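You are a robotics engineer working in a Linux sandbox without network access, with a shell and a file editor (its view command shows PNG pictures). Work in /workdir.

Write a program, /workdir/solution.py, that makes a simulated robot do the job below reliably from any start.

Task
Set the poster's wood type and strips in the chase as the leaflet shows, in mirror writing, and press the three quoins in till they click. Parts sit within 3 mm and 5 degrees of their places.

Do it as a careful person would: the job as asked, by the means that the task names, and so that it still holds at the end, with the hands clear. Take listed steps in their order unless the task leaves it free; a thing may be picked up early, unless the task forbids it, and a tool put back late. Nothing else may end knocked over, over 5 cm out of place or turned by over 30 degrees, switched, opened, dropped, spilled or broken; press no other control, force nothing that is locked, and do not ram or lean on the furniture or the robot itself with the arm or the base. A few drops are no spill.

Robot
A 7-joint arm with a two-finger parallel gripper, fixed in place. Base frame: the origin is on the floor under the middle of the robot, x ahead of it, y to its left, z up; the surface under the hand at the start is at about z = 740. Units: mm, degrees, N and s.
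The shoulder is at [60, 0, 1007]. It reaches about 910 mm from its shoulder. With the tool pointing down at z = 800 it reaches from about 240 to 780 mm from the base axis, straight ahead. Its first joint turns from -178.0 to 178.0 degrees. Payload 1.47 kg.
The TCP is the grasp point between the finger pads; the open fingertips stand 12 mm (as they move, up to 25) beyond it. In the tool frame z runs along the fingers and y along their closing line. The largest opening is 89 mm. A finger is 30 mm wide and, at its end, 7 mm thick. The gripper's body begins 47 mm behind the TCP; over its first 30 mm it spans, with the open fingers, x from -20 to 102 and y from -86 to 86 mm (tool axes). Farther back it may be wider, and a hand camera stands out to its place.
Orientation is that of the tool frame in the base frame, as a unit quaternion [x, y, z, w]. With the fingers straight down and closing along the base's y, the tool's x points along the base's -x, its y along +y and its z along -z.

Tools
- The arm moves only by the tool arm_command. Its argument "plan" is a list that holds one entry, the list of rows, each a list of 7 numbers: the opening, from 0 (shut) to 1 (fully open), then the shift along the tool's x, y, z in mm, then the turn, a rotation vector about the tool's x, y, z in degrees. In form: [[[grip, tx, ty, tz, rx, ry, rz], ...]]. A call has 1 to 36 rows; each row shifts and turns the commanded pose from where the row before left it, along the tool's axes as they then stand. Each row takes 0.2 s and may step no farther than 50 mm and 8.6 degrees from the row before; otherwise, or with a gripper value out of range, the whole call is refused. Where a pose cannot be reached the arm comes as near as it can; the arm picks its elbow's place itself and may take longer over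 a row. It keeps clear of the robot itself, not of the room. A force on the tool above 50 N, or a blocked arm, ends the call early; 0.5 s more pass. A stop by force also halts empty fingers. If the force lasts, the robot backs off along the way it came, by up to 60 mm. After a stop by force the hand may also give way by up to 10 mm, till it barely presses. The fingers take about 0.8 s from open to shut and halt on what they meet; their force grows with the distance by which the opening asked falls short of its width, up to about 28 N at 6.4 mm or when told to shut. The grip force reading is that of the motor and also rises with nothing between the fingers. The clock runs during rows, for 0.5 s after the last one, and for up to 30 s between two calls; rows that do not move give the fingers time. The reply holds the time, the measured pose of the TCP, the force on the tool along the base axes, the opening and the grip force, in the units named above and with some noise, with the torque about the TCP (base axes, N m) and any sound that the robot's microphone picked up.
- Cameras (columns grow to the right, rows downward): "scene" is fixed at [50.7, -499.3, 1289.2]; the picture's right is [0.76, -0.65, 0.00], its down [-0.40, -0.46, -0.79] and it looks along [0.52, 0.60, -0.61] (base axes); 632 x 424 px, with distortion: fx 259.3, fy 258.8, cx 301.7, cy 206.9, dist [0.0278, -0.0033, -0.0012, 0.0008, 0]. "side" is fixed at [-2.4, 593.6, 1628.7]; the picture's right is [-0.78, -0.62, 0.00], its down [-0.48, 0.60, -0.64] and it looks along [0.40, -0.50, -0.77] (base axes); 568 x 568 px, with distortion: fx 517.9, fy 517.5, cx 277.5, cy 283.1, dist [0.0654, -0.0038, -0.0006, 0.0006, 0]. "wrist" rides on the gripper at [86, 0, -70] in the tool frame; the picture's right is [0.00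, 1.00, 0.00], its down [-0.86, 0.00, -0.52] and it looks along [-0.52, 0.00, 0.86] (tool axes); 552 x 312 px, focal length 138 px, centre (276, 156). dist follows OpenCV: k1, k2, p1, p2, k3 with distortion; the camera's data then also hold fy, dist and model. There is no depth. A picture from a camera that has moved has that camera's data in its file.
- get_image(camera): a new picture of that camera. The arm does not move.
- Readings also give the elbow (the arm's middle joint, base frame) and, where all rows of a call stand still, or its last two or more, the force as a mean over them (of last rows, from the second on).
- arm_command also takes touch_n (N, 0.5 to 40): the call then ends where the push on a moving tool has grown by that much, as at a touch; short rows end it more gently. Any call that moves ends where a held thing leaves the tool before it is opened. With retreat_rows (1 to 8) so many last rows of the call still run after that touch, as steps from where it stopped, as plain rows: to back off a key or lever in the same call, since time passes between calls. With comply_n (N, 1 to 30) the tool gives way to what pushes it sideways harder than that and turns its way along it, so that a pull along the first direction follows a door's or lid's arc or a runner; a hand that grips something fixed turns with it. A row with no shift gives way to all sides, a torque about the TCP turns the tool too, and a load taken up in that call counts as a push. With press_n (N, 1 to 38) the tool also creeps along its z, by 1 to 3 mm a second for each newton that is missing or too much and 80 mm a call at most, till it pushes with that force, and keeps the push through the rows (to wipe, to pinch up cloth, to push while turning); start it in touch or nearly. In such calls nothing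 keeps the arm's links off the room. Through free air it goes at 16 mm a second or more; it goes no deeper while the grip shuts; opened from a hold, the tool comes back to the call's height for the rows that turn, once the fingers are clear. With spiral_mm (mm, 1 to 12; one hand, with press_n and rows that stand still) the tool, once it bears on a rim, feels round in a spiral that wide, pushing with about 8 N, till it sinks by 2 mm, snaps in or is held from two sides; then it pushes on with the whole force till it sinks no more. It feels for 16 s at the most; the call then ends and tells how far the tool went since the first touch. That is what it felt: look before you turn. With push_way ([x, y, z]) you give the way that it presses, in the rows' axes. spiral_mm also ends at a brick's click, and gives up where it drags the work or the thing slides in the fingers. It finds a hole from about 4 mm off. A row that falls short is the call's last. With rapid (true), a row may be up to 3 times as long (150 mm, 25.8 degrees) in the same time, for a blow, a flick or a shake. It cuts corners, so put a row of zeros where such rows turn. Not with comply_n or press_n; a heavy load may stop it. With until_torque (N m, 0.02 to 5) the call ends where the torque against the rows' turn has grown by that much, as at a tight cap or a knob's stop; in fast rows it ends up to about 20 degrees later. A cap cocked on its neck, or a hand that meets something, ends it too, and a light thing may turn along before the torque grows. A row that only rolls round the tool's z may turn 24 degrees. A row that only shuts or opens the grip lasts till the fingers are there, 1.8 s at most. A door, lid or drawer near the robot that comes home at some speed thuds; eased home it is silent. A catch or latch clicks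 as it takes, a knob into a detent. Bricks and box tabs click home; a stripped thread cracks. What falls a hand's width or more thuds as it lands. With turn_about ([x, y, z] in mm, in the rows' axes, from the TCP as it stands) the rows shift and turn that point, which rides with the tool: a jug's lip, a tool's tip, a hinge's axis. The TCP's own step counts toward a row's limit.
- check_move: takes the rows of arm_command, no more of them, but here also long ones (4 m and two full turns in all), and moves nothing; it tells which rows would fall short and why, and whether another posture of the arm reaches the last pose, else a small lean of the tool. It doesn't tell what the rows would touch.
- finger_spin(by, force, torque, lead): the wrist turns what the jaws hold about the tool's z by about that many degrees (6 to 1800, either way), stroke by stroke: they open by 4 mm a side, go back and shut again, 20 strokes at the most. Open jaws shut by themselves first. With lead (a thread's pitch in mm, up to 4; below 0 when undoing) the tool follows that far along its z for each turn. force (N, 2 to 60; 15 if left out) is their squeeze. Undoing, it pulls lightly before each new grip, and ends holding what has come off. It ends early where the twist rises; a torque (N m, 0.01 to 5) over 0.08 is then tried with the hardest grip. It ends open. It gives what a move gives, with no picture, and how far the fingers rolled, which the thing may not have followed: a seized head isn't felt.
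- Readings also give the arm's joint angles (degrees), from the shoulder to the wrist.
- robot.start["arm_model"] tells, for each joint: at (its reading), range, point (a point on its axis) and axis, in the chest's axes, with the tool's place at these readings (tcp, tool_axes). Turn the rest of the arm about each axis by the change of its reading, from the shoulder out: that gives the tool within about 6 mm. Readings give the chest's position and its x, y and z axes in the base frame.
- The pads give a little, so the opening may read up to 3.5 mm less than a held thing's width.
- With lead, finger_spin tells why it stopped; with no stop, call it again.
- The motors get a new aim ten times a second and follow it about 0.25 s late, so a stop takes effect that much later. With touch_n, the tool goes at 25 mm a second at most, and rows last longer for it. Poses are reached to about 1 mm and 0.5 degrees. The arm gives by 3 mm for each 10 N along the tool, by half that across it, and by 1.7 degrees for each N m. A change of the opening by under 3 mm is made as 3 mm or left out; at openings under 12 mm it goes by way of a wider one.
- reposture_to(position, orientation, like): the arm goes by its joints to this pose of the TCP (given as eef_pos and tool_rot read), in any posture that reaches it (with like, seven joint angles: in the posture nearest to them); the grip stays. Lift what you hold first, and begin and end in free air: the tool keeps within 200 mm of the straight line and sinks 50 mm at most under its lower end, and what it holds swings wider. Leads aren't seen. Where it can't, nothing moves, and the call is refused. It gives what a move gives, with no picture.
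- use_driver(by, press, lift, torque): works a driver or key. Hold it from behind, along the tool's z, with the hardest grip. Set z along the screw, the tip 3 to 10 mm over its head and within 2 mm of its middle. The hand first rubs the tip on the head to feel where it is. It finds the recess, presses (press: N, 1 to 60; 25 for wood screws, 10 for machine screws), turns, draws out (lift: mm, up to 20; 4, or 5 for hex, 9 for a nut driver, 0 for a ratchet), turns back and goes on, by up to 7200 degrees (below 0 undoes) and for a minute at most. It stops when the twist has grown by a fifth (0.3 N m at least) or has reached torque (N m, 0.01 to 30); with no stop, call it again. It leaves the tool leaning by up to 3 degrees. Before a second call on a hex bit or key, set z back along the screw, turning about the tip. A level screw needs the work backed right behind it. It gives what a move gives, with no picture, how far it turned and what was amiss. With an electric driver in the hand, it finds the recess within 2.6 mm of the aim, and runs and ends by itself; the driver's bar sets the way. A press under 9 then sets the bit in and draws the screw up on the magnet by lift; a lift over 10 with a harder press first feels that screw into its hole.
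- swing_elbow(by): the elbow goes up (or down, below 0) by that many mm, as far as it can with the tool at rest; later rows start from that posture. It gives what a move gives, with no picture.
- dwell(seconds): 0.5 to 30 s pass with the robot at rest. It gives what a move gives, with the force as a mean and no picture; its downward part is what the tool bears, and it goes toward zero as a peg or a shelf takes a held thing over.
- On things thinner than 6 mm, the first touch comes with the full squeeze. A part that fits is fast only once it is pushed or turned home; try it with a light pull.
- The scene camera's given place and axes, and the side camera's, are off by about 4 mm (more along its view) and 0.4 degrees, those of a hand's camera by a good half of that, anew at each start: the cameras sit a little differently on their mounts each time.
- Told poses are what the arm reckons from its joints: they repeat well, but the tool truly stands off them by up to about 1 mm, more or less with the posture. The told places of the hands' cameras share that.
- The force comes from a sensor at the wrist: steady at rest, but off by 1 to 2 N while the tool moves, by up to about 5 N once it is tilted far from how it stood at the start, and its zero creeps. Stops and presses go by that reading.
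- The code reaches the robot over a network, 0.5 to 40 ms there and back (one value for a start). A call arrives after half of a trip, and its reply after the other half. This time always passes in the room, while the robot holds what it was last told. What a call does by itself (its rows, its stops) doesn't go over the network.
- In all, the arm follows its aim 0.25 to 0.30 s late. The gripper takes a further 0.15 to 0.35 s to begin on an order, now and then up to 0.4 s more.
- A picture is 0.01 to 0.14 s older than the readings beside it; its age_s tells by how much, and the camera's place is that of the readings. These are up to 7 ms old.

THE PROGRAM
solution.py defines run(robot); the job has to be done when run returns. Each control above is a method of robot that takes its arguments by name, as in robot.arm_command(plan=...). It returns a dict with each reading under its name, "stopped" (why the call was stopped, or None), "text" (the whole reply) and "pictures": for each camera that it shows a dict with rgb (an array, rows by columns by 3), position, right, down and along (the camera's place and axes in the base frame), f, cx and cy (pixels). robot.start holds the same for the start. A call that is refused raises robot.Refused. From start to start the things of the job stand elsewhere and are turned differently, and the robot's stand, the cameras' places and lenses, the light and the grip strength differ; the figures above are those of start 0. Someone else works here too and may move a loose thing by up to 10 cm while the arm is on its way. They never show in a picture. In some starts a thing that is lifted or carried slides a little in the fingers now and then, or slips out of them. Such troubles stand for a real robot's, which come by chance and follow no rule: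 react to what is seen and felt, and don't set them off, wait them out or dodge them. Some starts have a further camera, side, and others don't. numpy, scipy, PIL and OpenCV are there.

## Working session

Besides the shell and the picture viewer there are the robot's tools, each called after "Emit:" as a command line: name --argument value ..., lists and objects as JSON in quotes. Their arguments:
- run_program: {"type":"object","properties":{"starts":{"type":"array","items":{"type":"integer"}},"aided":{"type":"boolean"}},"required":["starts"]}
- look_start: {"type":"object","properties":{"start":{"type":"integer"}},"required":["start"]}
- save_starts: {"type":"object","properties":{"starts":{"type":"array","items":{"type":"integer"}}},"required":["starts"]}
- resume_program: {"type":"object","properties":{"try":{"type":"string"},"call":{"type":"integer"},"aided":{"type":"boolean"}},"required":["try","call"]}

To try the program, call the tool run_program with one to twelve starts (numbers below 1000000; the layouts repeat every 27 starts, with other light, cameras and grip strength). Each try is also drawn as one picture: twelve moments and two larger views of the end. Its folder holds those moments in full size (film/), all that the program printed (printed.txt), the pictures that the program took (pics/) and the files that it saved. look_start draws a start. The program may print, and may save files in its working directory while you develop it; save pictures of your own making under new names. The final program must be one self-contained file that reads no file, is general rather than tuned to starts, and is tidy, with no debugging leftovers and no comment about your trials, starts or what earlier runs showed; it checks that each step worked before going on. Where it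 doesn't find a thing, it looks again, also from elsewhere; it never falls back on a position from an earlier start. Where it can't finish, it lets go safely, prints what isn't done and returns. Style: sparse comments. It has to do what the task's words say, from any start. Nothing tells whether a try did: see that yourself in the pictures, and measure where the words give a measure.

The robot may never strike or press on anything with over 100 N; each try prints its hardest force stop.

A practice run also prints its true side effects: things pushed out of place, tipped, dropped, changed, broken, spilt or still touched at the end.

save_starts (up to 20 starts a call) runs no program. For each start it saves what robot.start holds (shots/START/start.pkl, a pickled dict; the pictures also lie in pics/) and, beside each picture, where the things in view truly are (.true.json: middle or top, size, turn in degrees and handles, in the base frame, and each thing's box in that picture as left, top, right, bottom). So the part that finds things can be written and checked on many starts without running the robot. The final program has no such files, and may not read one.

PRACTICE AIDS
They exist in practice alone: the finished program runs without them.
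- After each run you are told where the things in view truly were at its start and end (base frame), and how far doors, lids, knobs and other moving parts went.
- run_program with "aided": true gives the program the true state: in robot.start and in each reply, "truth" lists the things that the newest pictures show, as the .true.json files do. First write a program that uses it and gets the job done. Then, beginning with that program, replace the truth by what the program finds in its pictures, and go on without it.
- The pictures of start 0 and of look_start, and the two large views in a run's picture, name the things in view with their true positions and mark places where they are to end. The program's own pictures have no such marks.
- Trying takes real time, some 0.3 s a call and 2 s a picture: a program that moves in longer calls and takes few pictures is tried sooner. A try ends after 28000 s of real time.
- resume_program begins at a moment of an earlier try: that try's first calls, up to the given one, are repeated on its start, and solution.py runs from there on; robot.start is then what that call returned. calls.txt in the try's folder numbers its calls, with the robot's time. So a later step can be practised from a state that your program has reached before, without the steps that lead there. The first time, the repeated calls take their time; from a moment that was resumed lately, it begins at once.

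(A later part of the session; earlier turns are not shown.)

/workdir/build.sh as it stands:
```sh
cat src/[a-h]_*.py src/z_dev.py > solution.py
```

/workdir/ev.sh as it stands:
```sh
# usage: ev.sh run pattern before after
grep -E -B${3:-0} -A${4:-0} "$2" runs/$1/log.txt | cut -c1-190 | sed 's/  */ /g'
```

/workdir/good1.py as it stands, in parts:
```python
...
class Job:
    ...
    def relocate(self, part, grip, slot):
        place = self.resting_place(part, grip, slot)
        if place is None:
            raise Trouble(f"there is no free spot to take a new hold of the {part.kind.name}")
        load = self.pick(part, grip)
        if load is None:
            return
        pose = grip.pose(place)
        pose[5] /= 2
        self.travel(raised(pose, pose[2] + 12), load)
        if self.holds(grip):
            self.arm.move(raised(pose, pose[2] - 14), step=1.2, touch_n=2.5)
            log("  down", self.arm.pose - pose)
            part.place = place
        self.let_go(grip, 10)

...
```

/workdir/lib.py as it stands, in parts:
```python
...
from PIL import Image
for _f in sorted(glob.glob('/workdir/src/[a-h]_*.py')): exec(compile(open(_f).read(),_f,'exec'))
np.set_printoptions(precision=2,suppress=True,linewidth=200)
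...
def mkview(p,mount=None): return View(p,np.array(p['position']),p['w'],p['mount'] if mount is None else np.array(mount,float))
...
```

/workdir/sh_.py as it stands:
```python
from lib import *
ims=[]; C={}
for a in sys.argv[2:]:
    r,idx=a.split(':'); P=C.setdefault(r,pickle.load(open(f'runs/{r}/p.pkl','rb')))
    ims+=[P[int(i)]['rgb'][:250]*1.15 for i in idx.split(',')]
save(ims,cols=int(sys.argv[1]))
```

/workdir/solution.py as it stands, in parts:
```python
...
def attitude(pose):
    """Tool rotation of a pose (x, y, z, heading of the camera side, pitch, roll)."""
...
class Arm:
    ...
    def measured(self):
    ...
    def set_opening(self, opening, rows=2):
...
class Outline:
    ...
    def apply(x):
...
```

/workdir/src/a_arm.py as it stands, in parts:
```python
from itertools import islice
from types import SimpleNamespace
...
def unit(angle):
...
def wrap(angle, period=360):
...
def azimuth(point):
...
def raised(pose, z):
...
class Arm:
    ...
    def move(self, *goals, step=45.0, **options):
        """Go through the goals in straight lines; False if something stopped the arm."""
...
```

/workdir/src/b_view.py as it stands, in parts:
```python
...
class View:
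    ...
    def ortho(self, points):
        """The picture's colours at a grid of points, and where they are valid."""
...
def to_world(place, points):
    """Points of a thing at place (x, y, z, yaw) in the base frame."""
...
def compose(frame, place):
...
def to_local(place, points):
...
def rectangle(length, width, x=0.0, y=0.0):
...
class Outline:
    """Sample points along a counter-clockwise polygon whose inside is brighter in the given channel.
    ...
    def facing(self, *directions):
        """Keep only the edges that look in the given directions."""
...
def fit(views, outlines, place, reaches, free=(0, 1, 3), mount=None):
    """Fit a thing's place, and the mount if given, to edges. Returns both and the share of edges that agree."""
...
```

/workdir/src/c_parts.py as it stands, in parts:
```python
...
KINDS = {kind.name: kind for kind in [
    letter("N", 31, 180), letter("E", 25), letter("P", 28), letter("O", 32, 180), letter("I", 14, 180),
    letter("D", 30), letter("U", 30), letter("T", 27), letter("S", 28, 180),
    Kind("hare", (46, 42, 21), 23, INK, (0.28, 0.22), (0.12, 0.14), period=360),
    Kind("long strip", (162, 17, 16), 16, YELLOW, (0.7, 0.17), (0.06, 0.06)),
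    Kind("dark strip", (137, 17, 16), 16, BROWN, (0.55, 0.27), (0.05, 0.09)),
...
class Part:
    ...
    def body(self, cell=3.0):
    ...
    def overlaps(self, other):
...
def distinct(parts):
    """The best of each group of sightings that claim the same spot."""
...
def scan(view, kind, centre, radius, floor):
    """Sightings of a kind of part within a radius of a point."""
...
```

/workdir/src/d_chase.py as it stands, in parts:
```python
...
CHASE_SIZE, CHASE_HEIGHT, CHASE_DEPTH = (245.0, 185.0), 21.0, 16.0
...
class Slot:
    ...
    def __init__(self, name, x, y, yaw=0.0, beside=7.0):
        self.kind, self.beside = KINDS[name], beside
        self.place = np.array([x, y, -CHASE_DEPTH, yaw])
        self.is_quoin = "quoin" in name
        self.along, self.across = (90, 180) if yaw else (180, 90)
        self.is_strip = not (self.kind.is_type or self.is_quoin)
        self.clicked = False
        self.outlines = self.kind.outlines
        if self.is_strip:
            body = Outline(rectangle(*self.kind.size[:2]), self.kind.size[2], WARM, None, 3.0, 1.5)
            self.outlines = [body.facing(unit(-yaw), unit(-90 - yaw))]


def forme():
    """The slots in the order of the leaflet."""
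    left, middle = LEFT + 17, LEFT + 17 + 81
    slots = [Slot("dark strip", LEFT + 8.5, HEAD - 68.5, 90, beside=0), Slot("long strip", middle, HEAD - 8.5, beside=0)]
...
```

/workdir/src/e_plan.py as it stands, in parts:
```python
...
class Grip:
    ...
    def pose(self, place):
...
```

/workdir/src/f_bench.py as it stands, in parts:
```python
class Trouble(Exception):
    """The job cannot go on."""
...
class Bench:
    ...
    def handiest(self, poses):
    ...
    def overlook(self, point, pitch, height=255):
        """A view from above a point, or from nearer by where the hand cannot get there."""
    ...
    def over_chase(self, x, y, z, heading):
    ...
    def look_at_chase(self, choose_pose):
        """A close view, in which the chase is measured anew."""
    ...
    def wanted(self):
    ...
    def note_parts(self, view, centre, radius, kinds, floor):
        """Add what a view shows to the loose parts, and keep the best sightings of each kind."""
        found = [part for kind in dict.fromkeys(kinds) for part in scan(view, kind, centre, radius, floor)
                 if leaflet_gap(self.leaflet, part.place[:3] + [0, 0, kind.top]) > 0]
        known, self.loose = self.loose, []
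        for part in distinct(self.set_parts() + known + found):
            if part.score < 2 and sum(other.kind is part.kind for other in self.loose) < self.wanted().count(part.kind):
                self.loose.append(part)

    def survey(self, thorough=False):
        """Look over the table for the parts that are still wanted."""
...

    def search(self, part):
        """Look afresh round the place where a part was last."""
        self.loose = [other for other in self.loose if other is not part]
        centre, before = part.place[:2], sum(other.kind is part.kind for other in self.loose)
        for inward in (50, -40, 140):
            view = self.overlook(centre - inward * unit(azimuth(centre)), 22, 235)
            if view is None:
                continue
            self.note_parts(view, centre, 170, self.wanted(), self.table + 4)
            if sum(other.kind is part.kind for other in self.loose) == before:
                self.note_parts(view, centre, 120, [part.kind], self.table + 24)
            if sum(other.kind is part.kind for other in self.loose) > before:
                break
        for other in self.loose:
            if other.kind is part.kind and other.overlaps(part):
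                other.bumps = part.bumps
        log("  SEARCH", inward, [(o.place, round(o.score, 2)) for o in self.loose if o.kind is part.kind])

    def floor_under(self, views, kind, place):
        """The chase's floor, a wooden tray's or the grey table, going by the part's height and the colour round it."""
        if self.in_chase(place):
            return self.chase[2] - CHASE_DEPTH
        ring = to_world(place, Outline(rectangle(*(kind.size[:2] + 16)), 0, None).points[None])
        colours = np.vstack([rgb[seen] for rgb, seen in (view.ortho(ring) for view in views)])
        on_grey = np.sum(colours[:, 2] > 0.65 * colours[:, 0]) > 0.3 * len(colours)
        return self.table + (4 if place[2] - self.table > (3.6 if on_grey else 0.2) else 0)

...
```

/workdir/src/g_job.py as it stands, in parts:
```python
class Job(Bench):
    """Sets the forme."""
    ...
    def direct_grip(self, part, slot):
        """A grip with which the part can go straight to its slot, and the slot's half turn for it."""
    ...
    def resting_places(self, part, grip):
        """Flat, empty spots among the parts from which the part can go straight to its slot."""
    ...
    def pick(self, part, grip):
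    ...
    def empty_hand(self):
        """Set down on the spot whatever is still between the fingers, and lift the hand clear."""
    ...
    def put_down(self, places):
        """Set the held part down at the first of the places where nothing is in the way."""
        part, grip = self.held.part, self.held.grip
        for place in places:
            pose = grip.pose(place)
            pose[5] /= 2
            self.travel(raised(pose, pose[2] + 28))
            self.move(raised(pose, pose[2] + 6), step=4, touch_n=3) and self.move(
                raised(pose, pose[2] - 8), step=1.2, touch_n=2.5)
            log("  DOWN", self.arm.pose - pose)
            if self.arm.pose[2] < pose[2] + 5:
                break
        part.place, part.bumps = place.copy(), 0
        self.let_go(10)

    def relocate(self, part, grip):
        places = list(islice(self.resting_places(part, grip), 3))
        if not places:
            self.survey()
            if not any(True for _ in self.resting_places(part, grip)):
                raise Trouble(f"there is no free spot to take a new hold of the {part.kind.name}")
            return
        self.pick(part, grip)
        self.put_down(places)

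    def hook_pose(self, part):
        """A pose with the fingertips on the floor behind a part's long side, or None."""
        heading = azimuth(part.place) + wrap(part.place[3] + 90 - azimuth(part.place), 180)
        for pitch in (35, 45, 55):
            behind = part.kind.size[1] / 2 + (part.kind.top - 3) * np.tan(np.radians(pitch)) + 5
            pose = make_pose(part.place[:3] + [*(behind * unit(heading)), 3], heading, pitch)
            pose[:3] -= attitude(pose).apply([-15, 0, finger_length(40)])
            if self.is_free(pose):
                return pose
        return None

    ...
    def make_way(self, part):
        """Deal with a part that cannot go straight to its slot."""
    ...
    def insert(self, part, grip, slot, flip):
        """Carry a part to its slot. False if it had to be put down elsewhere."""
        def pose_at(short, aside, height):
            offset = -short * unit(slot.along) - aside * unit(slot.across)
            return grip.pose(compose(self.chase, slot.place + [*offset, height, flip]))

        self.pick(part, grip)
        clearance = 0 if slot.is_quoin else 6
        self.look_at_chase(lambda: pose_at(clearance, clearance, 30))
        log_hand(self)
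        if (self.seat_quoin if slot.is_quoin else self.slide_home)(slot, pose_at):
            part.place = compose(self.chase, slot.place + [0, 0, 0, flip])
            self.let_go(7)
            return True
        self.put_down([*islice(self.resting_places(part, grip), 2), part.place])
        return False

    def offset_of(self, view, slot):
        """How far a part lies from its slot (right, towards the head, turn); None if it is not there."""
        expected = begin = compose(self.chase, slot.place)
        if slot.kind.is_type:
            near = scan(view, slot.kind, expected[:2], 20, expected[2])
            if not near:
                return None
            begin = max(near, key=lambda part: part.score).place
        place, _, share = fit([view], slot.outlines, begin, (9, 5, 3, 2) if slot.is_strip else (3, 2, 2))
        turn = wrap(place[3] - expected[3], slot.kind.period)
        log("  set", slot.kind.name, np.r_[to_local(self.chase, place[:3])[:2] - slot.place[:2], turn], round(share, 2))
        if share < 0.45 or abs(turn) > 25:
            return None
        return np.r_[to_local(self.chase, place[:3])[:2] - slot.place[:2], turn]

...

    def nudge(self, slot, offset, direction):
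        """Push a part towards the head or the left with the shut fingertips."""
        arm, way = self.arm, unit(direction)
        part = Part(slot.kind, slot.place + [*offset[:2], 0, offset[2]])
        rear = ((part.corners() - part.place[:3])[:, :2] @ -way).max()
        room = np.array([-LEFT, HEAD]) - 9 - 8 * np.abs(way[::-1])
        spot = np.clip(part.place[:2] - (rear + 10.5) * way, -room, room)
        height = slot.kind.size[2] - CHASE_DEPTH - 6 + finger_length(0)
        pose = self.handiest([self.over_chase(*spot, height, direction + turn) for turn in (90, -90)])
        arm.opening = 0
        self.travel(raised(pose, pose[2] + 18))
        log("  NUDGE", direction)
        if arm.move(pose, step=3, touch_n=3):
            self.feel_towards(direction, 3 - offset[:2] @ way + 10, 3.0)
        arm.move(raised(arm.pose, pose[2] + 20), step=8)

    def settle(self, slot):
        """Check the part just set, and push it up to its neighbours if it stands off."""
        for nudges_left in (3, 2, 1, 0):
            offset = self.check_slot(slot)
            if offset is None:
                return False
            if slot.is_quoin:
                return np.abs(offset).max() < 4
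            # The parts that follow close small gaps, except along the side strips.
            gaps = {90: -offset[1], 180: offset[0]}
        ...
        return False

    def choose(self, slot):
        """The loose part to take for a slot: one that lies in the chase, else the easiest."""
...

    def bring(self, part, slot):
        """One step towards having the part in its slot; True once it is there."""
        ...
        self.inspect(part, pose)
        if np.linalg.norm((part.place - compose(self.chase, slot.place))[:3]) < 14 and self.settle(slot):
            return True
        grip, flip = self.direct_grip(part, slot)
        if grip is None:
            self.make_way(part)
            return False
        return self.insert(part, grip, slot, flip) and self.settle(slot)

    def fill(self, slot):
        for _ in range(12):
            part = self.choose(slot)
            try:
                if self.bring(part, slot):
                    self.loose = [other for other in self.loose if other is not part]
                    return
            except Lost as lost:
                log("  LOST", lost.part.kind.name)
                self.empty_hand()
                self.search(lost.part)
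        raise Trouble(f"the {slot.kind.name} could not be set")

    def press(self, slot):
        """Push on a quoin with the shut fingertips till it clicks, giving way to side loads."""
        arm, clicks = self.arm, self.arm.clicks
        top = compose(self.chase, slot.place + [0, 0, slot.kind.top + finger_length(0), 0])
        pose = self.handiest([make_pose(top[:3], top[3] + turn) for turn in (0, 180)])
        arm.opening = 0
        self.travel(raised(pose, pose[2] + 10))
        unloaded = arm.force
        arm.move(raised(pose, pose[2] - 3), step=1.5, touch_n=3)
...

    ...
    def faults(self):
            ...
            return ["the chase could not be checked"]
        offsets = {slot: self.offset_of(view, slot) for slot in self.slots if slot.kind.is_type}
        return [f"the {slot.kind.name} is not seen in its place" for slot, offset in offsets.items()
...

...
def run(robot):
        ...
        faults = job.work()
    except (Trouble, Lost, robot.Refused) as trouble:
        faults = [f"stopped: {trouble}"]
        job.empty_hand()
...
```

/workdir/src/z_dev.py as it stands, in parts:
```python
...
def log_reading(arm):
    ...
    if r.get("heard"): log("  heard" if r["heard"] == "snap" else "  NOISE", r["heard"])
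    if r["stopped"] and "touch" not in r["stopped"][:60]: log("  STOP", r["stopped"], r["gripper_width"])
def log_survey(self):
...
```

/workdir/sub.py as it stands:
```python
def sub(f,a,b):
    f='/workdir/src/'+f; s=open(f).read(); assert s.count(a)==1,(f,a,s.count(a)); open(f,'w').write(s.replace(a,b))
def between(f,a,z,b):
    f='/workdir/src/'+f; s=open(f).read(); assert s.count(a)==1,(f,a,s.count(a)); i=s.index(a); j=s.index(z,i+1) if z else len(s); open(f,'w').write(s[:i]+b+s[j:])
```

```bash
cd /workdir && python3 - <<'E'
import sys; sys.path.insert(0,'/workdir')
from sub import *
sub('a_arm.py','from itertools import islice','from itertools import chain, islice')
sub('z_dev.py','"touch" not in r["stopped"][:60]','"as much as was asked" not in r["stopped"]')
between('f_bench.py','''    def search(self, part):''','''    def floor_under''','''    def count(self, kind):
        return sum(part.kind is kind for part in self.loose)

    def search(self, part):
        """Look afresh round the place where a part was last, and then on top of the forme."""
        self.loose = [other for other in self.loose if other is not part]
        centre, known, views = part.place[:2], self.count(part.kind), []
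        for inward in (50, -40, 140):
            view = self.count(part.kind) == known and self.overlook(centre - inward * unit(azimuth(centre)), 22, 235)
            if view:
                views.append(view)
                self.note_parts(view, centre, 170, self.wanted(), self.table + 4)
        if self.count(part.kind) == known:
            for view in views:
                self.note_parts(view, self.chase[:2], 130, [part.kind], self.chase[2] + 5)
        for other in self.loose:
            if other.kind is part.kind and other.overlaps(part):
                other.bumps = part.bumps
        log("  SEARCH", len(views), [(o.place, round(o.score, 2)) for o in self.loose if o.kind is part.kind])

''')
sub('f_bench.py','''            if part.score < 2 and sum(other.kind is part.kind for other in self.loose) < self.wanted().count(part.kind):''','''            if part.score < 2 and self.count(part.kind) < self.wanted().count(part.kind):''')
between('g_job.py','''            self.move(raised(pose, pose[2] + 6), step=4, touch_n=3) and''','''            log("  DOWN"''','''            if self.move(raised(pose, pose[2] + 6), step=4, touch_n=3):
                self.move(raised(pose, pose[2] - 8), step=1.2, touch_n=2.5)
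''')
sub('g_job.py','log("  DOWN"','log("  down"')
between('g_job.py','''    def relocate(self''','''    def hook_pose''','''    def relocate(self, part, grip):
        """Move a part to where it is easy to take; with no such spot, look at the table again."""
        places = self.resting_places(part, grip)
        first = next(places, None)
        if first is None:
            return self.survey()
        self.pick(part, grip)
        self.put_down(chain([first], islice(places, 2)))

''')
sub('g_job.py','self.put_down([*islice(self.resting_places(part, grip), 2), part.place])','self.put_down(chain(islice(self.resting_places(part, grip), 2), [part.place]))')
between('g_job.py','''    def offset_of(self''','''    def nudge(self''','''    def offset_of(self, view, slot, guess):
        """How far a part lies from its slot (right, towards the head, turn); None if it is not there."""
        place = compose(self.chase, slot.place + [*guess[:2], 0, guess[2]])
        if slot.kind.is_type:
            near = scan(view, slot.kind, place[:2], 16, place[2])
            if not near:
                return None
            place = max(near, key=lambda part: part.score).place
        place, _, share = fit([view], slot.outlines, place, (9, 5, 3, 2) if slot.is_strip else (3, 2, 2))
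        offset = slot.offset(self.chase, place)
        log("  set", slot.kind.name, offset, round(share, 2))
        return offset if share > 0.45 and abs(offset[2]) < 25 else None

    def check_slot(self, slot, guess):
        """The offset of the part in a slot, from a second view if the first does not show it."""
        for heights, shift in (((80, 95), 0), ((110, 125), 25)):
            spot = slot.place[:2] - shift * unit(slot.across)
            view = self.look_at_chase(lambda: self.handiest(
                [self.over_chase(*spot, height, slot.place[3] + turn) for height in heights for turn in (0, 180)]))
            offset = self.offset_of(view, slot, guess)
            if offset is not None:
                return offset
            log("  UNSEEN")
        return None

''')
between('g_job.py','''    def settle(self''','''    def choose(self''','''    def settle(self, part, slot):
        """Check a part in its slot, and push it up to its neighbours if it stands off."""
        offset = slot.offset(self.chase, part.place)
        for nudges_left in (3, 2, 1, 0):
            offset = self.check_slot(slot, offset)
            if offset is None:
                return False
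            part.place = compose(self.chase, slot.place + [*offset[:2], 0, offset[2]])
            if slot.is_quoin:
                return np.abs(offset).max() < 4
            # The parts that follow close small gaps, except along the side strips.
            gaps = {90: -offset[1], 180: offset[0]}
            gaps[slot.across] += abs(np.radians(offset[2])) * slot.kind.size[0] / 2 - 3.2
            gaps[slot.along] -= 2.3 if slot.along == 90 else 4.0
            direction = max(gaps, key=gaps.get)
            if gaps[direction] < (0 if nudges_left else 2):
                return True
            if nudges_left:
                self.nudge(slot, offset, direction)
                offset *= [1, 0.2, 0.3] if direction == 90 else [0.2, 1, 0.3]
        return False

''')
between('g_job.py','''        if np.linalg.norm((part.place - compose(self.chase, slot.place))''','''    def press(self''','''        grip, flip = self.direct_grip(part, slot)
        if grip:
            return self.insert(part, grip, slot, flip) and self.settle(part, slot)
        on_floor = part.place[2] < self.chase[2] - CHASE_DEPTH + 1
        if on_floor and np.abs(slot.offset(self.chase, part.place)).max() < 25 and self.settle(part, slot):
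            return True
        self.make_way(part)
        return False

    def fill(self, slot):
        losses = 0
        for _ in range(12):
            part = self.choose(slot)
            try:
                if self.bring(part, slot):
                    self.loose = [other for other in self.loose if other is not part]
                    return
            except Lost as lost:
                log("  LOST", lost.part.kind.name)
                self.empty_hand()
                self.search(lost.part)
                losses += 1
                if losses % 4 == 0:
                    self.survey(thorough=True)
        raise Trouble(f"the {slot.kind.name} could not be set")

''')
sub('g_job.py','''                self.check_slot(slot)
''','''                self.check_slot(slot, np.zeros(3))
''')
sub('g_job.py','self.offset_of(view, slot) for slot','self.offset_of(view, slot, np.zeros(3)) for slot')
sub('g_job.py','''    except (Trouble, Lost, robot.Refused) as trouble:
''','''    except Exception as trouble:
        log("FAIL", traceback.format_exc())
''')
sub('d_chase.py','''            self.outlines = [body.facing(unit(-yaw), unit(-90 - yaw))]
''','''            self.outlines = [body.facing(unit(-yaw), unit(-90 - yaw))]

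    def offset(self, chase, place):
        turn = wrap(place[3] - chase[3] - self.place[3], self.kind.period)
        return np.r_[to_local(chase, place[:3])[:2] - self.place[:2], turn]
''')
E
sh build.sh
cat > t22.py <<'E'
from lib import *
def log(*a): pass
def log_survey(s): pass
class R: start=pickle.load(open('shots/0/start.pkl','rb'))
cases=pickle.load(open('cases.pkl','rb')); j=Job(R); j.table=739.7; out=[]
for r,name,ps,pl in cases:
    j.chase=ps[0]['chase']; k=KINDS[name]; views=[mkview(p) for p in ps]
    place,_,sh=fit(views,k.outlines,pl,(4,3,2),free=(0,1,2,3))
    ring=to_world(place,Outline(rectangle(*(k.size[:2]+16)),0,None).points[None])
    c=np.vstack([rgb[seen] for rgb,seen in (v.ortho(ring) for v in views)])
    out.append((np.mean(c[:,2]>.65*c[:,0]),place[2]-j.table,sh,name,r))
G=[o for o in out if o[0]>.3]; W=[o for o in out if o[0]<=.3]
print('grey',[(round(o[0],2),round(o[1],1),o[3]) for o in G]); print('wood max grey',sorted(round(o[0],2) for o in W)[-5:],'z',sorted(round(o[1],1) for o in W)[:6],max(o[1] for o in W),'min share',sorted((round(o[2],2),o[3]) for o in out)[:4])
for r in ['013_start0']+[f'014_start{s}' for s in range(1,7)]:
    P=pickle.load(open(f'runs/{r}/p.pkl','rb')); i0=int(open(f'runs/{r}/log.txt').read().split('SURVEY')[0].split('[')[-1].split(']')[0]); f=[]
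    for p in P[i0-6:i0]:
        v=mkview(p); f+=scan(v,KINDS['dark strip'],v.position[:2],280,743.7)
    print(r,[(tuple(p.place[:2].round().astype(int).tolist()),round(float(p.score),2)) for p in distinct(f)])
E
python3 t22.py 2>&1 | sed 's/np.float64//g'
```

```text
grey [((0.94), (1.2), 'long strip'), ((0.9), (1.1), 'O'), ((0.77), (4.1), 'O'), ((0.92), (-1.4), 'O'), ((0.85), (-0.9), 'O'), ((0.94), (0.1), 'long strip'), ((0.86), (-0.7), 'O'), ((0.77), (-1.9), 'O'), ((0.89), (-0.4), 'O'), ((1.0), (1.1), 'short quoin'), ((0.91), (0.1), 'O'), ((0.9), (0.7), 'long strip'), ((0.68), (0.5), 'long strip'), ((0.54), (0.6), 'long strip'), ((0.56), (0.5), 'long strip'), ((0.78), (5.2), 'hare'), ((0.83), (-2.4), 'O'), ((0.8), (5.3), 'O'), ((0.65), (4.5), 'hare'), ((0.78), (-0.2), 'N'), ((0.92), (-1.3), 'O'), ((0.72), (4.3), 'O'), ((0.74), (-1.8), 'long strip'), ((0.94), (-0.3), 'long strip')]
wood max grey [(0.09), (0.1), (0.1), (0.11), (0.12)] z [(1.9), (1.9), (2.1), (2.8), (2.8), (2.9)] 5.752716683203744 min share [((0.73), 'N'), ((0.8), 'N'), ((0.8), 'dark strip'), ((0.8), 'dark strip')]
Traceback (most recent call last):
  File "/workdir/t22.py", line 15, in <module>
    P=pickle.load(open(f'runs/{r}/p.pkl','rb')); i0=int(open(f'runs/{r}/log.txt').read().split('SURVEY')[0].split('[')[-1].split(']')[0]); f=[]
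                                                    ~~~^^^^^^^^^^^^^^^^^^^^^^^^^^^^^^^^^^^^^^^^^^^^^^^^^^^^^^^^^^^^^^^^^^^^^^^^^^^^^^^^^^
ValueError: invalid literal for int() with base 10: '-1.1 -0.3 -0.3'
```

```bash
cd /workdir && python3 - <<'E'
import sys; sys.path.insert(0,'/workdir')
from sub import *
sub('f_bench.py','''going by the part's height and the colour round it."""''','''going by the colour round the part."""''')
sub('f_bench.py','''        return self.table + (4 if place[2] - self.table > (3.6 if on_grey else 0.2) else 0)''','''        return self.table + (0 if on_grey else 4)''')
E
sh build.sh
cat > t22.py <<'E'
from lib import *
import re
for r in ['013_start0']+[f'014_start{s}' for s in range(1,7)]:
    P=pickle.load(open(f'runs/{r}/p.pkl','rb')); i0=int(re.search(r'\[(\d+)\] (SURVEY|dark strip)',open(f'runs/{r}/log.txt').read())[1]); f=[]
    for p in P[i0-6:i0]:
        v=mkview(p); f+=scan(v,KINDS['dark strip'],v.position[:2],280,743.7)
    print(r,[(tuple(p.place[:2].round().astype(int).tolist()),round(float(p.score),2)) for p in distinct(f)])
E
python3 t22.py
```

```text
013_start0 [((371, -298), 0.97), ((544, -317), 0.96), ((685, -311), 0.65)]
014_start1 [((429, -174), 0.96), ((602, -172), 0.94), ((612, -59), 0.56)]
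014_start2 [((583, -183), 0.96), ((410, -186), 0.94)]
014_start3 [((554, -223), 0.96), ((382, -223), 0.94)]
014_start4 [((530, 129), 0.92), ((662, 242), 0.9)]
014_start5 [((430, -224), 0.93), ((601, -223), 0.91)]
014_start6 [((457, -184), 0.97), ((630, -184), 0.94), ((380, -130), 0.6), ((437, -69), 0.6), ((847, -195), 0.57)]
```

```bash
cd /workdir && grep -h SURVEY runs/01[34]*/log.txt | cut -c1-200; grep -h " seen " runs/01[34]*/log.txt | sed 's/.*seen \[[^]]*\] //' | awk '{print $1}' | sort -n | head -5 | tr '\n' ' '; python3 -c "
import ast;ast.parse(open('/workdir/solution.py').read())"
```

```text
[13] SURVEY 6 missing []
[89] SURVEY 6 missing []
[13] SURVEY 6 missing []
[13] SURVEY 6 missing ['short quoin']
[94] SURVEY 6 missing ['short quoin']
[105] SURVEY 11 missing []
[115] SURVEY 6 missing ['short quoin']
[13] SURVEY 6 missing [] long quoin:0.61
[13] SURVEY 6 missing []
[90] SURVEY 6 missing []
[13] SURVEY 6 missing []
[86] SURVEY 6 missing []
[99] SURVEY 11 missing ['long strip'] dark strip:0.69
[105] SURVEY 6 missing []
0.81 0.83 0.83 0.83 0.83 
```

Emit:
run_program --starts '[2,3,4]' --aided true

```text
start 2: the program ran to its end; ended at 558 s after 349 calls; force stops 0; side effects: none; picture: runs/015_start2/film.png
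truly, at the start (base frame, mm): poster chase middle [567.0, 123.0, 750.0], turned 70.0 degrees; poster letter o block middle [761.0, 380.0, 752.0], turned -167.0 degrees; poster letter p block middle [468.0, 415.0, 756.0], turned -86.0 degrees; poster letter e block middle [468.0, 340.0, 756.0], turned 89.0 degrees; poster letter n block middle [394.0, 490.0, 756.0], turned -94.0 degrees; hare cut block middle [534.0, 497.0, 756.0], turned -36.0 degrees; poster letter s block middle [468.0, 490.0, 756.0], turned -88.0 degrees; poster letter t block middle [393.0, 389.0, 756.0], turned 26.0 degrees; poster letter u block middle [542.0, 415.0, 756.0], turned -93.0 degrees; poster letter d block middle [555.0, 328.0, 756.0], turned -119.0 degrees; poster letter i block middle [394.0, 340.0, 756.0], turned -91.0 degrees; poster letter o block middle [620.0, 440.0, 756.0], turned -91.0 degrees; long furniture strip middle [729.0, -256.0, 748.0], turned -68.0 degrees; long furniture strip middle [458.0, -185.0, 752.0], turned -88.0 degrees; dark furniture strip middle [584.0, -183.0, 752.0], turned -90.0 degrees; dark furniture strip middle [410.0, -186.0, 752.0], turned -90.0 degrees
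truly, at the end (base frame, mm): poster chase middle [567.0, 123.0, 750.0], turned 70.0 degrees; poster letter o block middle [761.0, 380.0, 752.0], turned -167.0 degrees; poster letter p block middle [537.0, 160.0, 757.0], turned 70.0 degrees; poster letter e block middle [528.0, 135.0, 757.0], turned 70.0 degrees; poster letter n block middle [518.0, 108.0, 757.0], turned -110.0 degrees; hare cut block middle [505.0, 72.0, 757.0], turned 70.0 degrees; poster letter s block middle [468.0, 490.0, 756.0], turned -88.0 degrees; poster letter t block middle [393.0, 389.0, 756.0], turned 26.0 degrees; poster letter u block middle [542.0, 415.0, 756.0], turned -93.0 degrees; poster letter d block middle [555.0, 328.0, 756.0], turned -119.0 degrees; poster letter i block middle [394.0, 340.0, 756.0], turned -91.0 degrees; poster letter o block middle [547.0, 188.0, 757.0], turned -110.0 degrees; long furniture strip middle [729.0, -256.0, 748.0], turned -68.0 degrees; long furniture strip middle [498.0, 138.0, 753.0], turned 70.0 degrees; dark furniture strip middle [584.0, -183.0, 752.0], turned -90.0 degrees; dark furniture strip middle [523.0, 32.0, 753.0], turned -20.0 degrees
stopped: the O could not be set; not set: O; not set: I; not set: D; not set: U; not set: T; not set: S; not set: rule; not set: long strip; not set: dark strip; not set: short quoin; not set: short quoin; not set: long quoin; not clicked in: short quoin; not clicked in: short quoin; not clicked in: long quoin
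7 u v yaw tilt z min [-0.6 -0.4  0.1  0.   0. ] max [ 1.2  0.2  0.1  0.   0. ]
done 8 clicks 0 cpu 119 {'NUDGE': 2, 'NEIGHBOUR': 1, 'LOST': 12, 'SEARCH': 12, 'TOUCHED': 1, 'SURVEY': 3, 'FAIL': 1}

start 3: the program ran to its end; ended at 804 s after 550 calls; force stops 0; side effects: none; picture: runs/015_start3/film.png
truly, at the start (base frame, mm): poster chase middle [512.0, 69.0, 750.0], turned 101.0 degrees; poster letter o block middle [673.0, 341.0, 752.0], turned 32.0 degrees; poster letter p block middle [402.0, 371.0, 756.0], turned -87.0 degrees; poster letter e block middle [400.0, 296.0, 756.0], turned 88.0 degrees; poster letter n block middle [312.0, 421.0, 756.0], turned -177.0 degrees; hare cut block middle [428.0, 444.0, 756.0], turned 169.0 degrees; poster letter s block middle [366.0, 434.0, 756.0], turned 158.0 degrees; poster letter t block middle [328.0, 372.0, 756.0], turned 88.0 degrees; poster letter u block middle [476.0, 369.0, 756.0], turned -94.0 degrees; poster letter d block middle [499.0, 291.0, 756.0], turned 50.0 degrees; poster letter i block middle [306.0, 305.0, 756.0], turned 136.0 degrees; poster letter o block middle [752.0, 325.0, 752.0], turned 134.0 degrees; long furniture strip middle [601.0, -225.0, 752.0], turned -89.0 degrees; long furniture strip middle [427.0, -225.0, 752.0], turned -89.0 degrees; dark furniture strip middle [553.0, -225.0, 752.0], turned -91.0 degrees; dark furniture strip middle [379.0, -225.0, 752.0], turned -91.0 degrees
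truly, at the end (base frame, mm): poster chase middle [512.0, 69.0, 750.0], turned 101.0 degrees; poster letter o block middle [461.0, 115.0, 757.0], turned 101.0 degrees; poster letter p block middle [467.0, 85.0, 757.0], turned 101.0 degrees; poster letter e block middle [472.0, 59.0, 757.0], turned 101.0 degrees; poster letter n block middle [477.0, 32.0, 757.0], turned 101.0 degrees; hare cut block middle [485.0, -6.0, 757.0], turned 101.0 degrees; poster letter s block middle [510.0, 127.0, 757.0], turned -79.0 degrees; poster letter t block middle [515.0, 99.0, 757.0], turned 101.0 degrees; poster letter u block middle [521.0, 71.0, 757.0], turned 101.0 degrees; poster letter d block middle [526.0, 41.0, 757.0], turned 101.0 degrees; poster letter i block middle [531.0, 20.0, 757.0], turned -79.0 degrees; poster letter o block middle [535.0, -3.0, 757.0], turned -79.0 degrees; long furniture strip middle [562.0, 69.0, 753.0], turned -79.0 degrees; long furniture strip middle [445.0, 46.0, 753.0], turned -79.0 degrees; dark furniture strip middle [521.0, -31.0, 753.0], turned 11.0 degrees; dark furniture strip middle [487.0, 145.0, 753.0], turned 11.0 degrees
The forme is set and the three quoins have clicked.
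15 u v yaw tilt z min [ 0.2 -0.5 -0.1  0.   0. ] max [ 2.1  0.8 -0.1  0.   0. ]
done 20 clicks 3 cpu 35 {'NUDGE': 2}

start 4: the program ran to its end; ended at 1438 s after 894 calls; force stops 0; side effects: none; picture: runs/015_start4/film.png
truly, at the start (base frame, mm): poster chase middle [370.0, 408.0, 750.0], turned -35.0 degrees; poster letter o block middle [217.0, 738.0, 756.0], turned -18.0 degrees; poster letter p block middle [143.0, 594.0, 756.0], turned -40.0 degrees; poster letter e block middle [203.0, 528.0, 756.0], turned 1.0 degrees; poster letter n block middle [58.0, 577.0, 756.0], turned -142.0 degrees; hare cut block middle [114.0, 704.0, 756.0], turned 26.0 degrees; poster letter s block middle [64.0, 639.0, 756.0], turned 57.0 degrees; poster letter t block middle [4.0, 601.0, 756.0], turned -57.0 degrees; poster letter u block middle [194.0, 648.0, 756.0], turned -46.0 degrees; poster letter d block middle [235.0, 624.0, 756.0], turned 131.0 degrees; poster letter i block middle [121.0, 464.0, 756.0], turned 51.0 degrees; poster letter o block middle [310.0, 640.0, 756.0], turned -176.0 degrees; long furniture strip middle [802.0, 368.0, 748.0], turned 115.0 degrees; long furniture strip middle [566.0, 159.0, 752.0], turned -48.0 degrees; dark furniture strip middle [661.0, 241.0, 752.0], turned -50.0 degrees; dark furniture strip middle [530.0, 127.0, 752.0], turned -50.0 degrees
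truly, at the end (base frame, mm): poster chase middle [370.0, 408.0, 750.0], turned -35.0 degrees; poster letter o block middle [303.0, 443.0, 757.0], turned -35.0 degrees; poster letter p block middle [413.0, 427.0, 757.0], turned -35.0 degrees; poster letter e block middle [391.0, 443.0, 757.0], turned -35.0 degrees; poster letter n block middle [368.0, 459.0, 757.0], turned -35.0 degrees; hare cut block middle [337.0, 481.0, 757.0], turned -35.0 degrees; poster letter s block middle [411.0, 368.0, 757.0], turned -35.0 degrees; poster letter t block middle [388.0, 384.0, 757.0], turned -35.0 degrees; poster letter u block middle [364.0, 400.0, 757.0], turned -35.0 degrees; poster letter d block middle [340.0, 418.0, 757.0], turned -35.0 degrees; poster letter i block middle [321.0, 430.0, 757.0], turned 145.0 degrees; poster letter o block middle [438.0, 410.0, 757.0], turned 145.0 degrees; long furniture strip middle [333.0, 373.0, 753.0], turned -34.0 degrees; long furniture strip middle [401.0, 471.0, 753.0], turned -35.0 degrees; dark furniture strip middle [293.0, 473.0, 753.0], turned 55.0 degrees; dark furniture strip middle [442.0, 370.0, 753.0], turned 55.0 degrees
stopped: the short quoin could not be set; not set: short quoin; not set: long quoin; not clicked in: short quoin; not clicked in: short quoin; not clicked in: long quoin
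15 u v yaw tilt z min [-0.6 -1.3 -0.   0.   0. ] max [ 2.1  0.1  1.   0.   0. ]
done 18 clicks 0 cpu 44 {'NUDGE': 2, 'LOST': 2, 'SEARCH': 2, 'DRAWN': 1, 'RETRY': 77, 'TOUCHED': 1, 'FAIL': 1}
```

```bash
cd /workdir; ./ev.sh 015_start2 "NEIGHBOUR|TOUCHED|NUDGE" 4 14 2>/dev/null | head -90 || sh ev.sh 015_start2 "NEIGHBOUR|TOUCHED|NUDGE" 4 14 | head -90; sh ev.sh 015_start2 "NEIGHBOUR|TOUCHED|NUDGE" 4 12 | head -80
```

```text
[33|131] hand [ 1.6 -0.2] -0.20 0.69 42.00
[33|136] feel [ 0.3 -1.2 -0.2 0.9] 2
[33|139] feel [-0. -1.1 -0. 0.7] 2
[34|143] set E [ 5. -0.9 0.1] 0.92
[34|144] NUDGE 180
[34|147] feel [-6.6 0.1 0.1 1.3] 1
[35|150] set E [ 4.2 -1.2 0.1] 0.91
[35|151] NUDGE 180
[35|155] feel [ 0.7 -0.5 0.8 0.8] 2
[36|158] set E [ 0.1 -1.2 0.1] 0.96
[36|158] P [ 468.2 414.7 744. 279. ]
[38|162] z P 0.20 4 1.00
[38|162] seen [ 468.1 415. 744. 273.7] 0.93 1.00 [-0.1 0.3 0. -5.3]
[38|165] grip 180 0.00 (0, 0) 10 w 42.00 [-0.4 -0.7 -0.1 0.1 -0. -0.3]
[39|168] hand [ 0.5 0.4] -0.10 0.64 42.00
[39|173] feel [-0.9 -1.3 -0.2 1. ] 2
[39|176] feel [ 0.2 -1.2 0.5 1.1] 2
[40|180] set P [ 0.9 -1.3 0.2] 0.95
[40|180] O [ 619.9 439.6 744. 90. ]
[42|184] z O -0.40 4 1.00
--
[44|202] reglet [ 527. -212.6 744. 91.1]
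[46|206] z reglet -0.20 4 1.00
[46|206] seen [ 527.1 -212. 744. 92.2] 0.88 1.00 [ 0.1 0.6 0. 1.1]
[46|206] z rule 0.30 4 1.00
[46|206] NEIGHBOUR rule 14.58
[48|210] z rule 0.20 4 1.00
[48|210] seen [ 502.5 -184.6 744. 91.1] 0.97 1.00 [-0.2 -0.1 0. -0. ]
[48|210] z reglet 0.00 4 1.00
[48|210] rest [ 386.9 146.8 744. 90. ] 0.05
[48|213] grip 180 0.00 (0, 0) 10 w 10.00 [ 0.1 -0.5 -0.1 0. -0.1 0.1]
[48|217] down [ 0. 0. -4.3 0. 0. 0. ]
[48|219] reglet [ 526.9 -212. 744. 92.2]
[50|223] z reglet -0.40 4 1.00
[50|223] seen [ 527. -212.2 744. 92.2] 0.89 1.00 [ 0.1 -0.2 0. 0.1]
[50|226] grip 180 0.00 (0, 0) 10 w 8.00 [ 0.7 -0.2 0.3 0.1 0. 0.2]
[51|229] hand [ 0.8 0.1] 0.10 1.00 8.00
[51|233] feel [-0.4 -0.9 -0.1 0.6] 1
--
[53|244] O [ 760.3 380.2 744. 9. ]
[54|246] z O -0.90 0 1.00
[54|246] seen [ 761.4 380.1 740. 13. ] 0.84 1.00 [ 1. -0.1 -4. 4. ]
[54|246] rest [ 435. 218.8 744. 165. ] 0.06
[54|248] TOUCHED 90 0.00 (25, -12) 10 [ 0. 0. 8.6 0. 0. 0. ]
[54|249] LOST O
[55|252] SEARCH 1 [(array([ 759.9, 379.8, 744. , 9. ]), np.float64(0.86))]
[55|252] O [ 759.9 379.8 744. 9. ]
[55|252] LOST O
[56|255] SEARCH 1 [(array([ 759.9, 379.8, 744. , 9. ]), np.float64(0.85))]
[56|255] O [ 759.9 379.8 744. 9. ]
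[56|255] LOST O
[57|258] SEARCH 1 [(array([ 759.9, 379.8, 744. , 9. ]), np.float64(0.86))]
[68|280] SURVEY 11 missing []
[68|280] O [ 758.7 378.6 744. 9. ]
[68|280] LOST O
[69|283] SEARCH 1 [(array([ 760.2, 378.8, 744. , 9. ]), np.float64(0.84))]
```

```bash
cd /workdir && grep -v RETRY runs/015_start4/log.txt | grep -A38 -m1 "\] long strip.*\[ *[78]" | cut -c1-170 | sed 's/  */ /g'; echo ...; grep -v RETRY runs/015_start4/log.txt | grep -A42 -m1 "\] short quoin" | cut -c1-170 | sed 's/  */ /g'
```

```text
[80|392] long strip [ 799.6 364.6 743.8 115.6]
[82|396] z long strip 0.50 0 1.00
[82|396] seen [ 801.8 366.5 739.8 115.3] 0.96 1.00 [ 2.2 1.9 -4. -0.2]
[82|399] DRAWN 60 [-72.3 -34.2 1. 0. 0. 0. ]
[82|400] long strip [ 734. 334.4 739.8 115.3]
[84|404] z long strip 1.20 0 0.99
[84|404] seen [ 733.1 336. 739.8 115.6] 0.98 0.92 [-0.9 1.6 0. 0.3]
[84|404] rest [ 454.2 539.3 743.8 135. ] 0.07
[84|407] grip 0 0.00 (0, -8) 10 w 17.70 [ 0.2 0.2 -0.5 0.1 0.1 0.1]
[84|411] down [ 0. 0. 3.6 0. 0. 0. ]
[84|413] long strip [ 454.2 539.3 743.8 135. ]
[86|417] z long strip 0.60 0 1.00
[86|417] seen [ 452.1 537.7 739.8 137.2] 0.96 1.00 [-2.1 -1.5 -4. 2.2]
[86|420] grip 0 0.00 (0, 0) 10 w 16.70 [-0.2 0.5 0.8 0.2 -0.1 -0. ]
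[87|423] hand [ 0. -0.1] 0.10 1.00 16.70
[87|428] feel [-0.5 -1.1 -0.3 1.3] 2
[87|432] feel [-1.4 -1.2 0.1 0.8] 2
[88|436] set long strip [ 1.7 -2.3 0.4] 1.00
[88|436] dark strip [ 530. 127.8 743.8 128.8]
[90|440] z dark strip -0.40 4 0.97
[90|440] seen [ 528.8 126.6 743.8 129.9] 0.95 0.97 [-1.2 -1.2 0. 1.1]
[90|443] grip 180 0.00 (0, 0) 10 w 16.70 [ 0. 1.2 0.5 0.1 -0.1 -0.2]
[91|446] hand [ 0.6 1.4] -1.90 0.58 16.70
[91|451] feel [-0.4 -0.8 -0. 1.2] 2
[91|455] feel [-1.8 -1.1 0.1 0.8] 2
[92|459] set dark strip [ 2. -3.2 0.5] 1.00
[92|460] NUDGE 90
[92|464] feel [-1.1 -1. 0.2 0.9] 2
[93|467] set dark strip [ 2.2 -1.2 0.4] 1.00
[93|467] short quoin [ 487.7 98.5 743.8 130.9]
[95|471] z short quoin -0.30 4 1.00
[95|471] seen [ 486.2 97.6 743.8 130.6] 0.98 1.00 [-1.5 -0.9 0. -0.3]
[95|474] grip 180 0.00 (0, 0) 10 w 19.60 [ 1.3 0.4 0.4 0.2 -0. 0. ]
[96|477] hand [ 0.3 -0. ] -1.30 0.42 19.60
[96|479] quoin 0 0 1.58 [-0.4 -0.5 0.6]
[97|483] set short quoin [ 1.6 -0. 0.2] 1.00
[97|483] short quoin [ 532.3 44.7 743.8 130.9]
[99|487] z short quoin 0.10 4 0.92
[99|487] seen [ 532.8 43.7 743.8 130.8] 0.83 0.92 [ 0.5 -1. 0. -0.1]
...
[93|467] short quoin [ 487.7 98.5 743.8 130.9]
[95|471] z short quoin -0.30 4 1.00
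[95|471] seen [ 486.2 97.6 743.8 130.6] 0.98 1.00 [-1.5 -0.9 0. -0.3]
[95|474] grip 180 0.00 (0, 0) 10 w 19.60 [ 1.3 0.4 0.4 0.2 -0. 0. ]
[96|477] hand [ 0.3 -0. ] -1.30 0.42 19.60
[96|479] quoin 0 0 1.58 [-0.4 -0.5 0.6]
[97|483] set short quoin [ 1.6 -0. 0.2] 1.00
[97|483] short quoin [ 532.3 44.7 743.8 130.9]
[99|487] z short quoin 0.10 4 0.92
[99|487] seen [ 532.8 43.7 743.8 130.8] 0.83 0.92 [ 0.5 -1. 0. -0.1]
[99|490] grip 180 0.00 (0, 0) 10 w 19.60 [ 1.3 -0.2 -0.4 0.2 0. -0.1]
[100|493] hand [-2.2 0. ] -0.70 0.42 19.60
[100|495] quoin 0 0 5.38 [ 0.1 -0.9 0.5]
[100|498] quoin 1.70 0 5.38 [ 0.2 -1. 0.4]
[100|501] quoin -1.70 0 5.38 [ 0.2 -1.3 0.2]
[100|504] quoin 3.40 0 5.38 [ 0.5 -0.5 0.3]
[100|507] quoin -3.40 0 5.27 [ 0.1 -0.6 0.2]
[100|510] quoin 5.10 0 5.19 [ 0.4 -1. 0.5]
[100|513] quoin -5.10 0 5.19 [ 0.6 -0.9 0.3]
[100|514] rest [ 406.1 575.3 743.8 135. ] 0.03
[100|517] down [ 0. 0. -4.4 0. 0. 0. ]
[100|519] short quoin [ 406.1 575.3 743.8 135. ]
[102|523] z short quoin 0.80 0 1.00
[102|523] seen [ 415.2 565.7 739.8 135.4] 0.76 1.00 [ 9.1 -9.6 -4. 0.4]
[102|525] TOUCHED 0 0.00 (0, 0) 10 [ 0. 0. 7.5 0. 0. 0. ]
[102|526] LOST short quoin
[105|533] SEARCH 3 [(array([ 413.9, 562.6, 743.8, 130.9]), np.float64(0.62))]
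[105|533] short quoin [ 413.9 562.6 743.8 130.9]
[107|537] z short quoin 0.30 0 0.84
[107|537] seen [ 405.2 575.6 739.8 135.2] 0.72 0.84 [-8.7 13. -4. 4.3]
[107|540] grip 0 0.00 (0, 0) 5 w 19.60 [ 0.1 -0.3 0.6 -0. 0. -0.1]
[108|543] hand [ 0. 0.] 0.00 0.00 19.60
[108|545] quoin 0 0 6.58 [ 0.3 -0.7 0.7]
[108|548] quoin 1.70 0 6.27 [ 0. -0.9 1.1]
[108|551] quoin -1.70 0 6.27 [ 0.4 -0.8 0.7]
[108|554] quoin 3.40 0 6.38 [-0.4 -0.9 0.9]
[108|557] quoin -3.40 0 6.69 [-0.4 -1. 0.9]
[108|560] quoin 5.10 0 6.69 [-0.1 -1.1 1. ]
[108|563] quoin -5.10 0 6.38 [-0.2 -0.9 0.6]
[108|564] rest [ 406.2 575.5 743.8 135. ] 0.03
[108|567] down [ 0. 0. -3.2 0. 0. 0. ]
[108|569] short quoin [ 406.2 575.5 743.8 135. ]
[110|573] z short quoin 0.90 0 1.00
```

```bash
cd /workdir && grep -E "chase \[|survey|leaflet" runs/015_start2/log.txt runs/015_start4/log.txt | cut -c1-200; grep -m3 "\] O \[" runs/015_start2/log.txt; python3 sh_.py 3 015_start2:53,54,7 015_start4:97,98,101
```

```text
runs/015_start2/log.txt:[7|20] chase [ 567.2  123.   761.    69.9] [-1.8  0.5  2.8 -0.2 -0.2 -0.1] 0.96 offset [-1.2 -0.4 -0.8]
runs/015_start2/log.txt:[14|34] survey 7 missing []
runs/015_start4/log.txt:[7|19] chase [ 370.   407.1  760.8  325.2] [ 1.3  1.5 -2.5 -0.1  0.1  0. ] 0.88 offset [ 1.   0.9 -0.6]
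runs/015_start4/log.txt:[14|33] survey 7 missing []
[40|180] O [ 619.9  439.6  744.    90. ]
[52|241] O [ 758.6  381.5  744.    18. ]
[53|244] O [ 760.3  380.2  744.     9. ]
```

View /workdir/v/a.png

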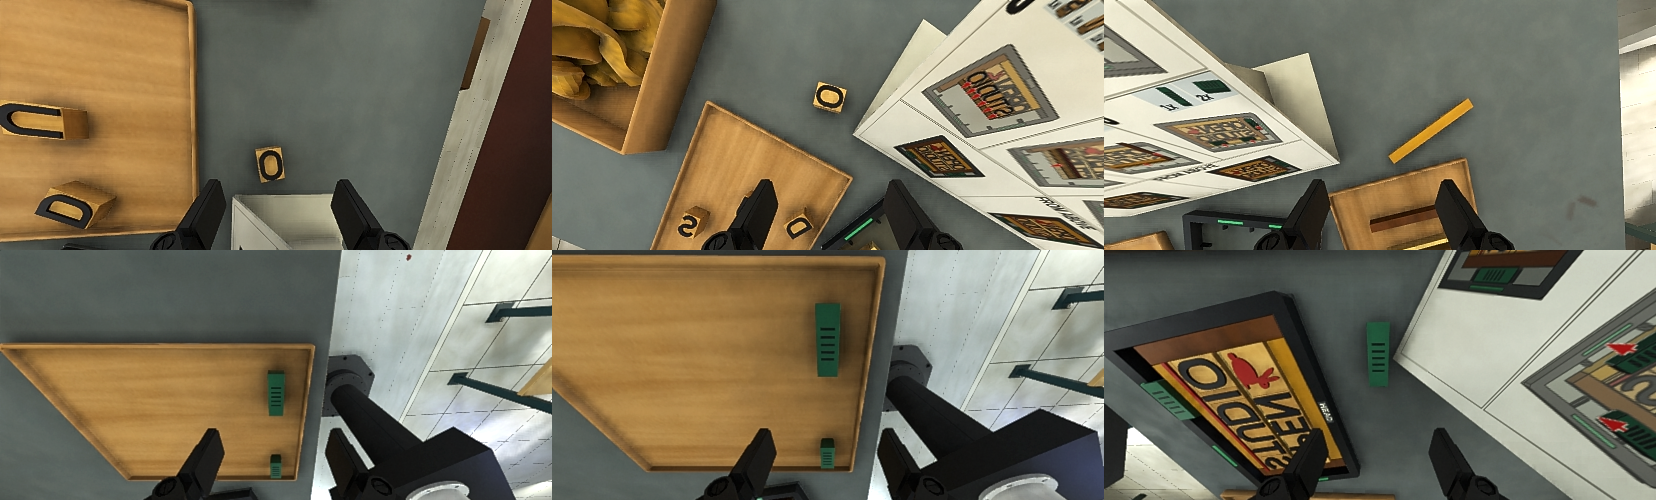

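```bash
cd /workdir && sed -n 244,250p runs/015_start2/calls.txt; cat > /tmp/exp.py <<'E'
def run(robot):
    np.set_printoptions(precision=2, suppress=True)
    arm = Arm(robot); arm.opening = 42
    print(arm.pose, arm.force, arm.reading["ft_torque"])
    arm.set_opening(42, 3); f0, t0 = arm.force, np.array(arm.reading["ft_torque"])
    arm.move(raised(arm.pose, arm.pose[2] - 22), step=2, touch_n=4)
    for k in range(2):
        arm.move(raised(arm.pose, arm.pose[2] - 1), step=1); arm.set_opening(42, 3)
        f, t = arm.force - f0, np.array(arm.reading["ft_torque"]) - t0
        r = np.cross(f, t) / (f @ f) * 1000
        print(arm.measured(), f, t, "line", r, "tool", attitude(arm.pose).inv().apply(r), attitude(arm.pose).inv().apply(f))
    robot.get_image(camera="wrist"); robot.get_image(camera="scene")
def log(*a): pass
def log_reading(a): pass
E
cat src/[a-h]_*.py /tmp/exp.py > solution.py
```

```text
244 384.6 s get_image
245 389.5 s arm_command
246 389.5 s get_image
247 392.7 s arm_command
248 394.8 s arm_command
249 395.9 s arm_command
250 396.9 s arm_command
```

Emit:
resume_program --try "015_start2" --call 247 --aided true

```text
start 2: the program ran to its end; ended at 400 s after 8 calls; force stops 0; side effects: forme leaflet is still touched; picture: runs/016_start2/film.png
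truly, at the start (base frame, mm): poster chase middle [567.0, 123.0, 750.0], turned 70.0 degrees; poster letter o block middle [761.0, 380.0, 752.0], turned -167.0 degrees; poster letter p block middle [468.0, 415.0, 756.0], turned -86.0 degrees; poster letter e block middle [468.0, 340.0, 756.0], turned 89.0 degrees; poster letter n block middle [394.0, 490.0, 756.0], turned -94.0 degrees; hare cut block middle [534.0, 497.0, 756.0], turned -36.0 degrees; poster letter s block middle [468.0, 490.0, 756.0], turned -88.0 degrees; poster letter t block middle [393.0, 389.0, 756.0], turned 26.0 degrees; poster letter u block middle [542.0, 415.0, 756.0], turned -93.0 degrees; poster letter d block middle [555.0, 328.0, 756.0], turned -119.0 degrees; poster letter i block middle [394.0, 340.0, 756.0], turned -91.0 degrees; poster letter o block middle [620.0, 440.0, 756.0], turned -91.0 degrees; long furniture strip middle [729.0, -256.0, 748.0], turned -68.0 degrees; long furniture strip middle [458.0, -185.0, 752.0], turned -88.0 degrees; dark furniture strip middle [584.0, -183.0, 752.0], turned -90.0 degrees; dark furniture strip middle [410.0, -186.0, 752.0], turned -90.0 degrees
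truly, at the end (base frame, mm): poster chase middle [567.0, 123.0, 750.0], turned 70.0 degrees; poster letter o block middle [761.0, 380.0, 752.0], turned -167.0 degrees; poster letter p block middle [537.0, 160.0, 757.0], turned 70.0 degrees; poster letter e block middle [528.0, 135.0, 757.0], turned 70.0 degrees; poster letter n block middle [518.0, 108.0, 757.0], turned -110.0 degrees; hare cut block middle [505.0, 72.0, 757.0], turned 70.0 degrees; poster letter s block middle [468.0, 490.0, 756.0], turned -88.0 degrees; poster letter t block middle [393.0, 389.0, 756.0], turned 26.0 degrees; poster letter u block middle [542.0, 415.0, 756.0], turned -93.0 degrees; poster letter d block middle [555.0, 328.0, 756.0], turned -119.0 degrees; poster letter i block middle [394.0, 340.0, 756.0], turned -91.0 degrees; poster letter o block middle [547.0, 188.0, 757.0], turned -110.0 degrees; long furniture strip middle [729.0, -256.0, 748.0], turned -68.0 degrees; long furniture strip middle [498.0, 138.0, 753.0], turned 70.0 degrees; dark furniture strip middle [584.0, -183.0, 752.0], turned -90.0 degrees; dark furniture strip middle [523.0, 32.0, 753.0], turned -20.0 degrees
[757.8  368.2  806.   103.22  25.22 -12.34] [ 0.3 -0.6 -0.5] [0.12, 0.06, 0.05]
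[758.3  368.4  794.6  103.22  25.22 -12.34] [ 0.1 -0.1 -0.1] [0.01 0.01 0.  ] line [ 33.33 -33.33  66.67] tool [ -7.85  40.79 -70.29] [-0.15  0.06  0.05]
[758.   368.5  793.7  103.2   25.06 -12.31] [-0.4  0.1  0.2] [-0.01 -0.01 -0.01] line [  4.76 -28.57  23.81] tool [-16.     5.38 -33.48] [ 0.26 -0.34 -0.18]
```

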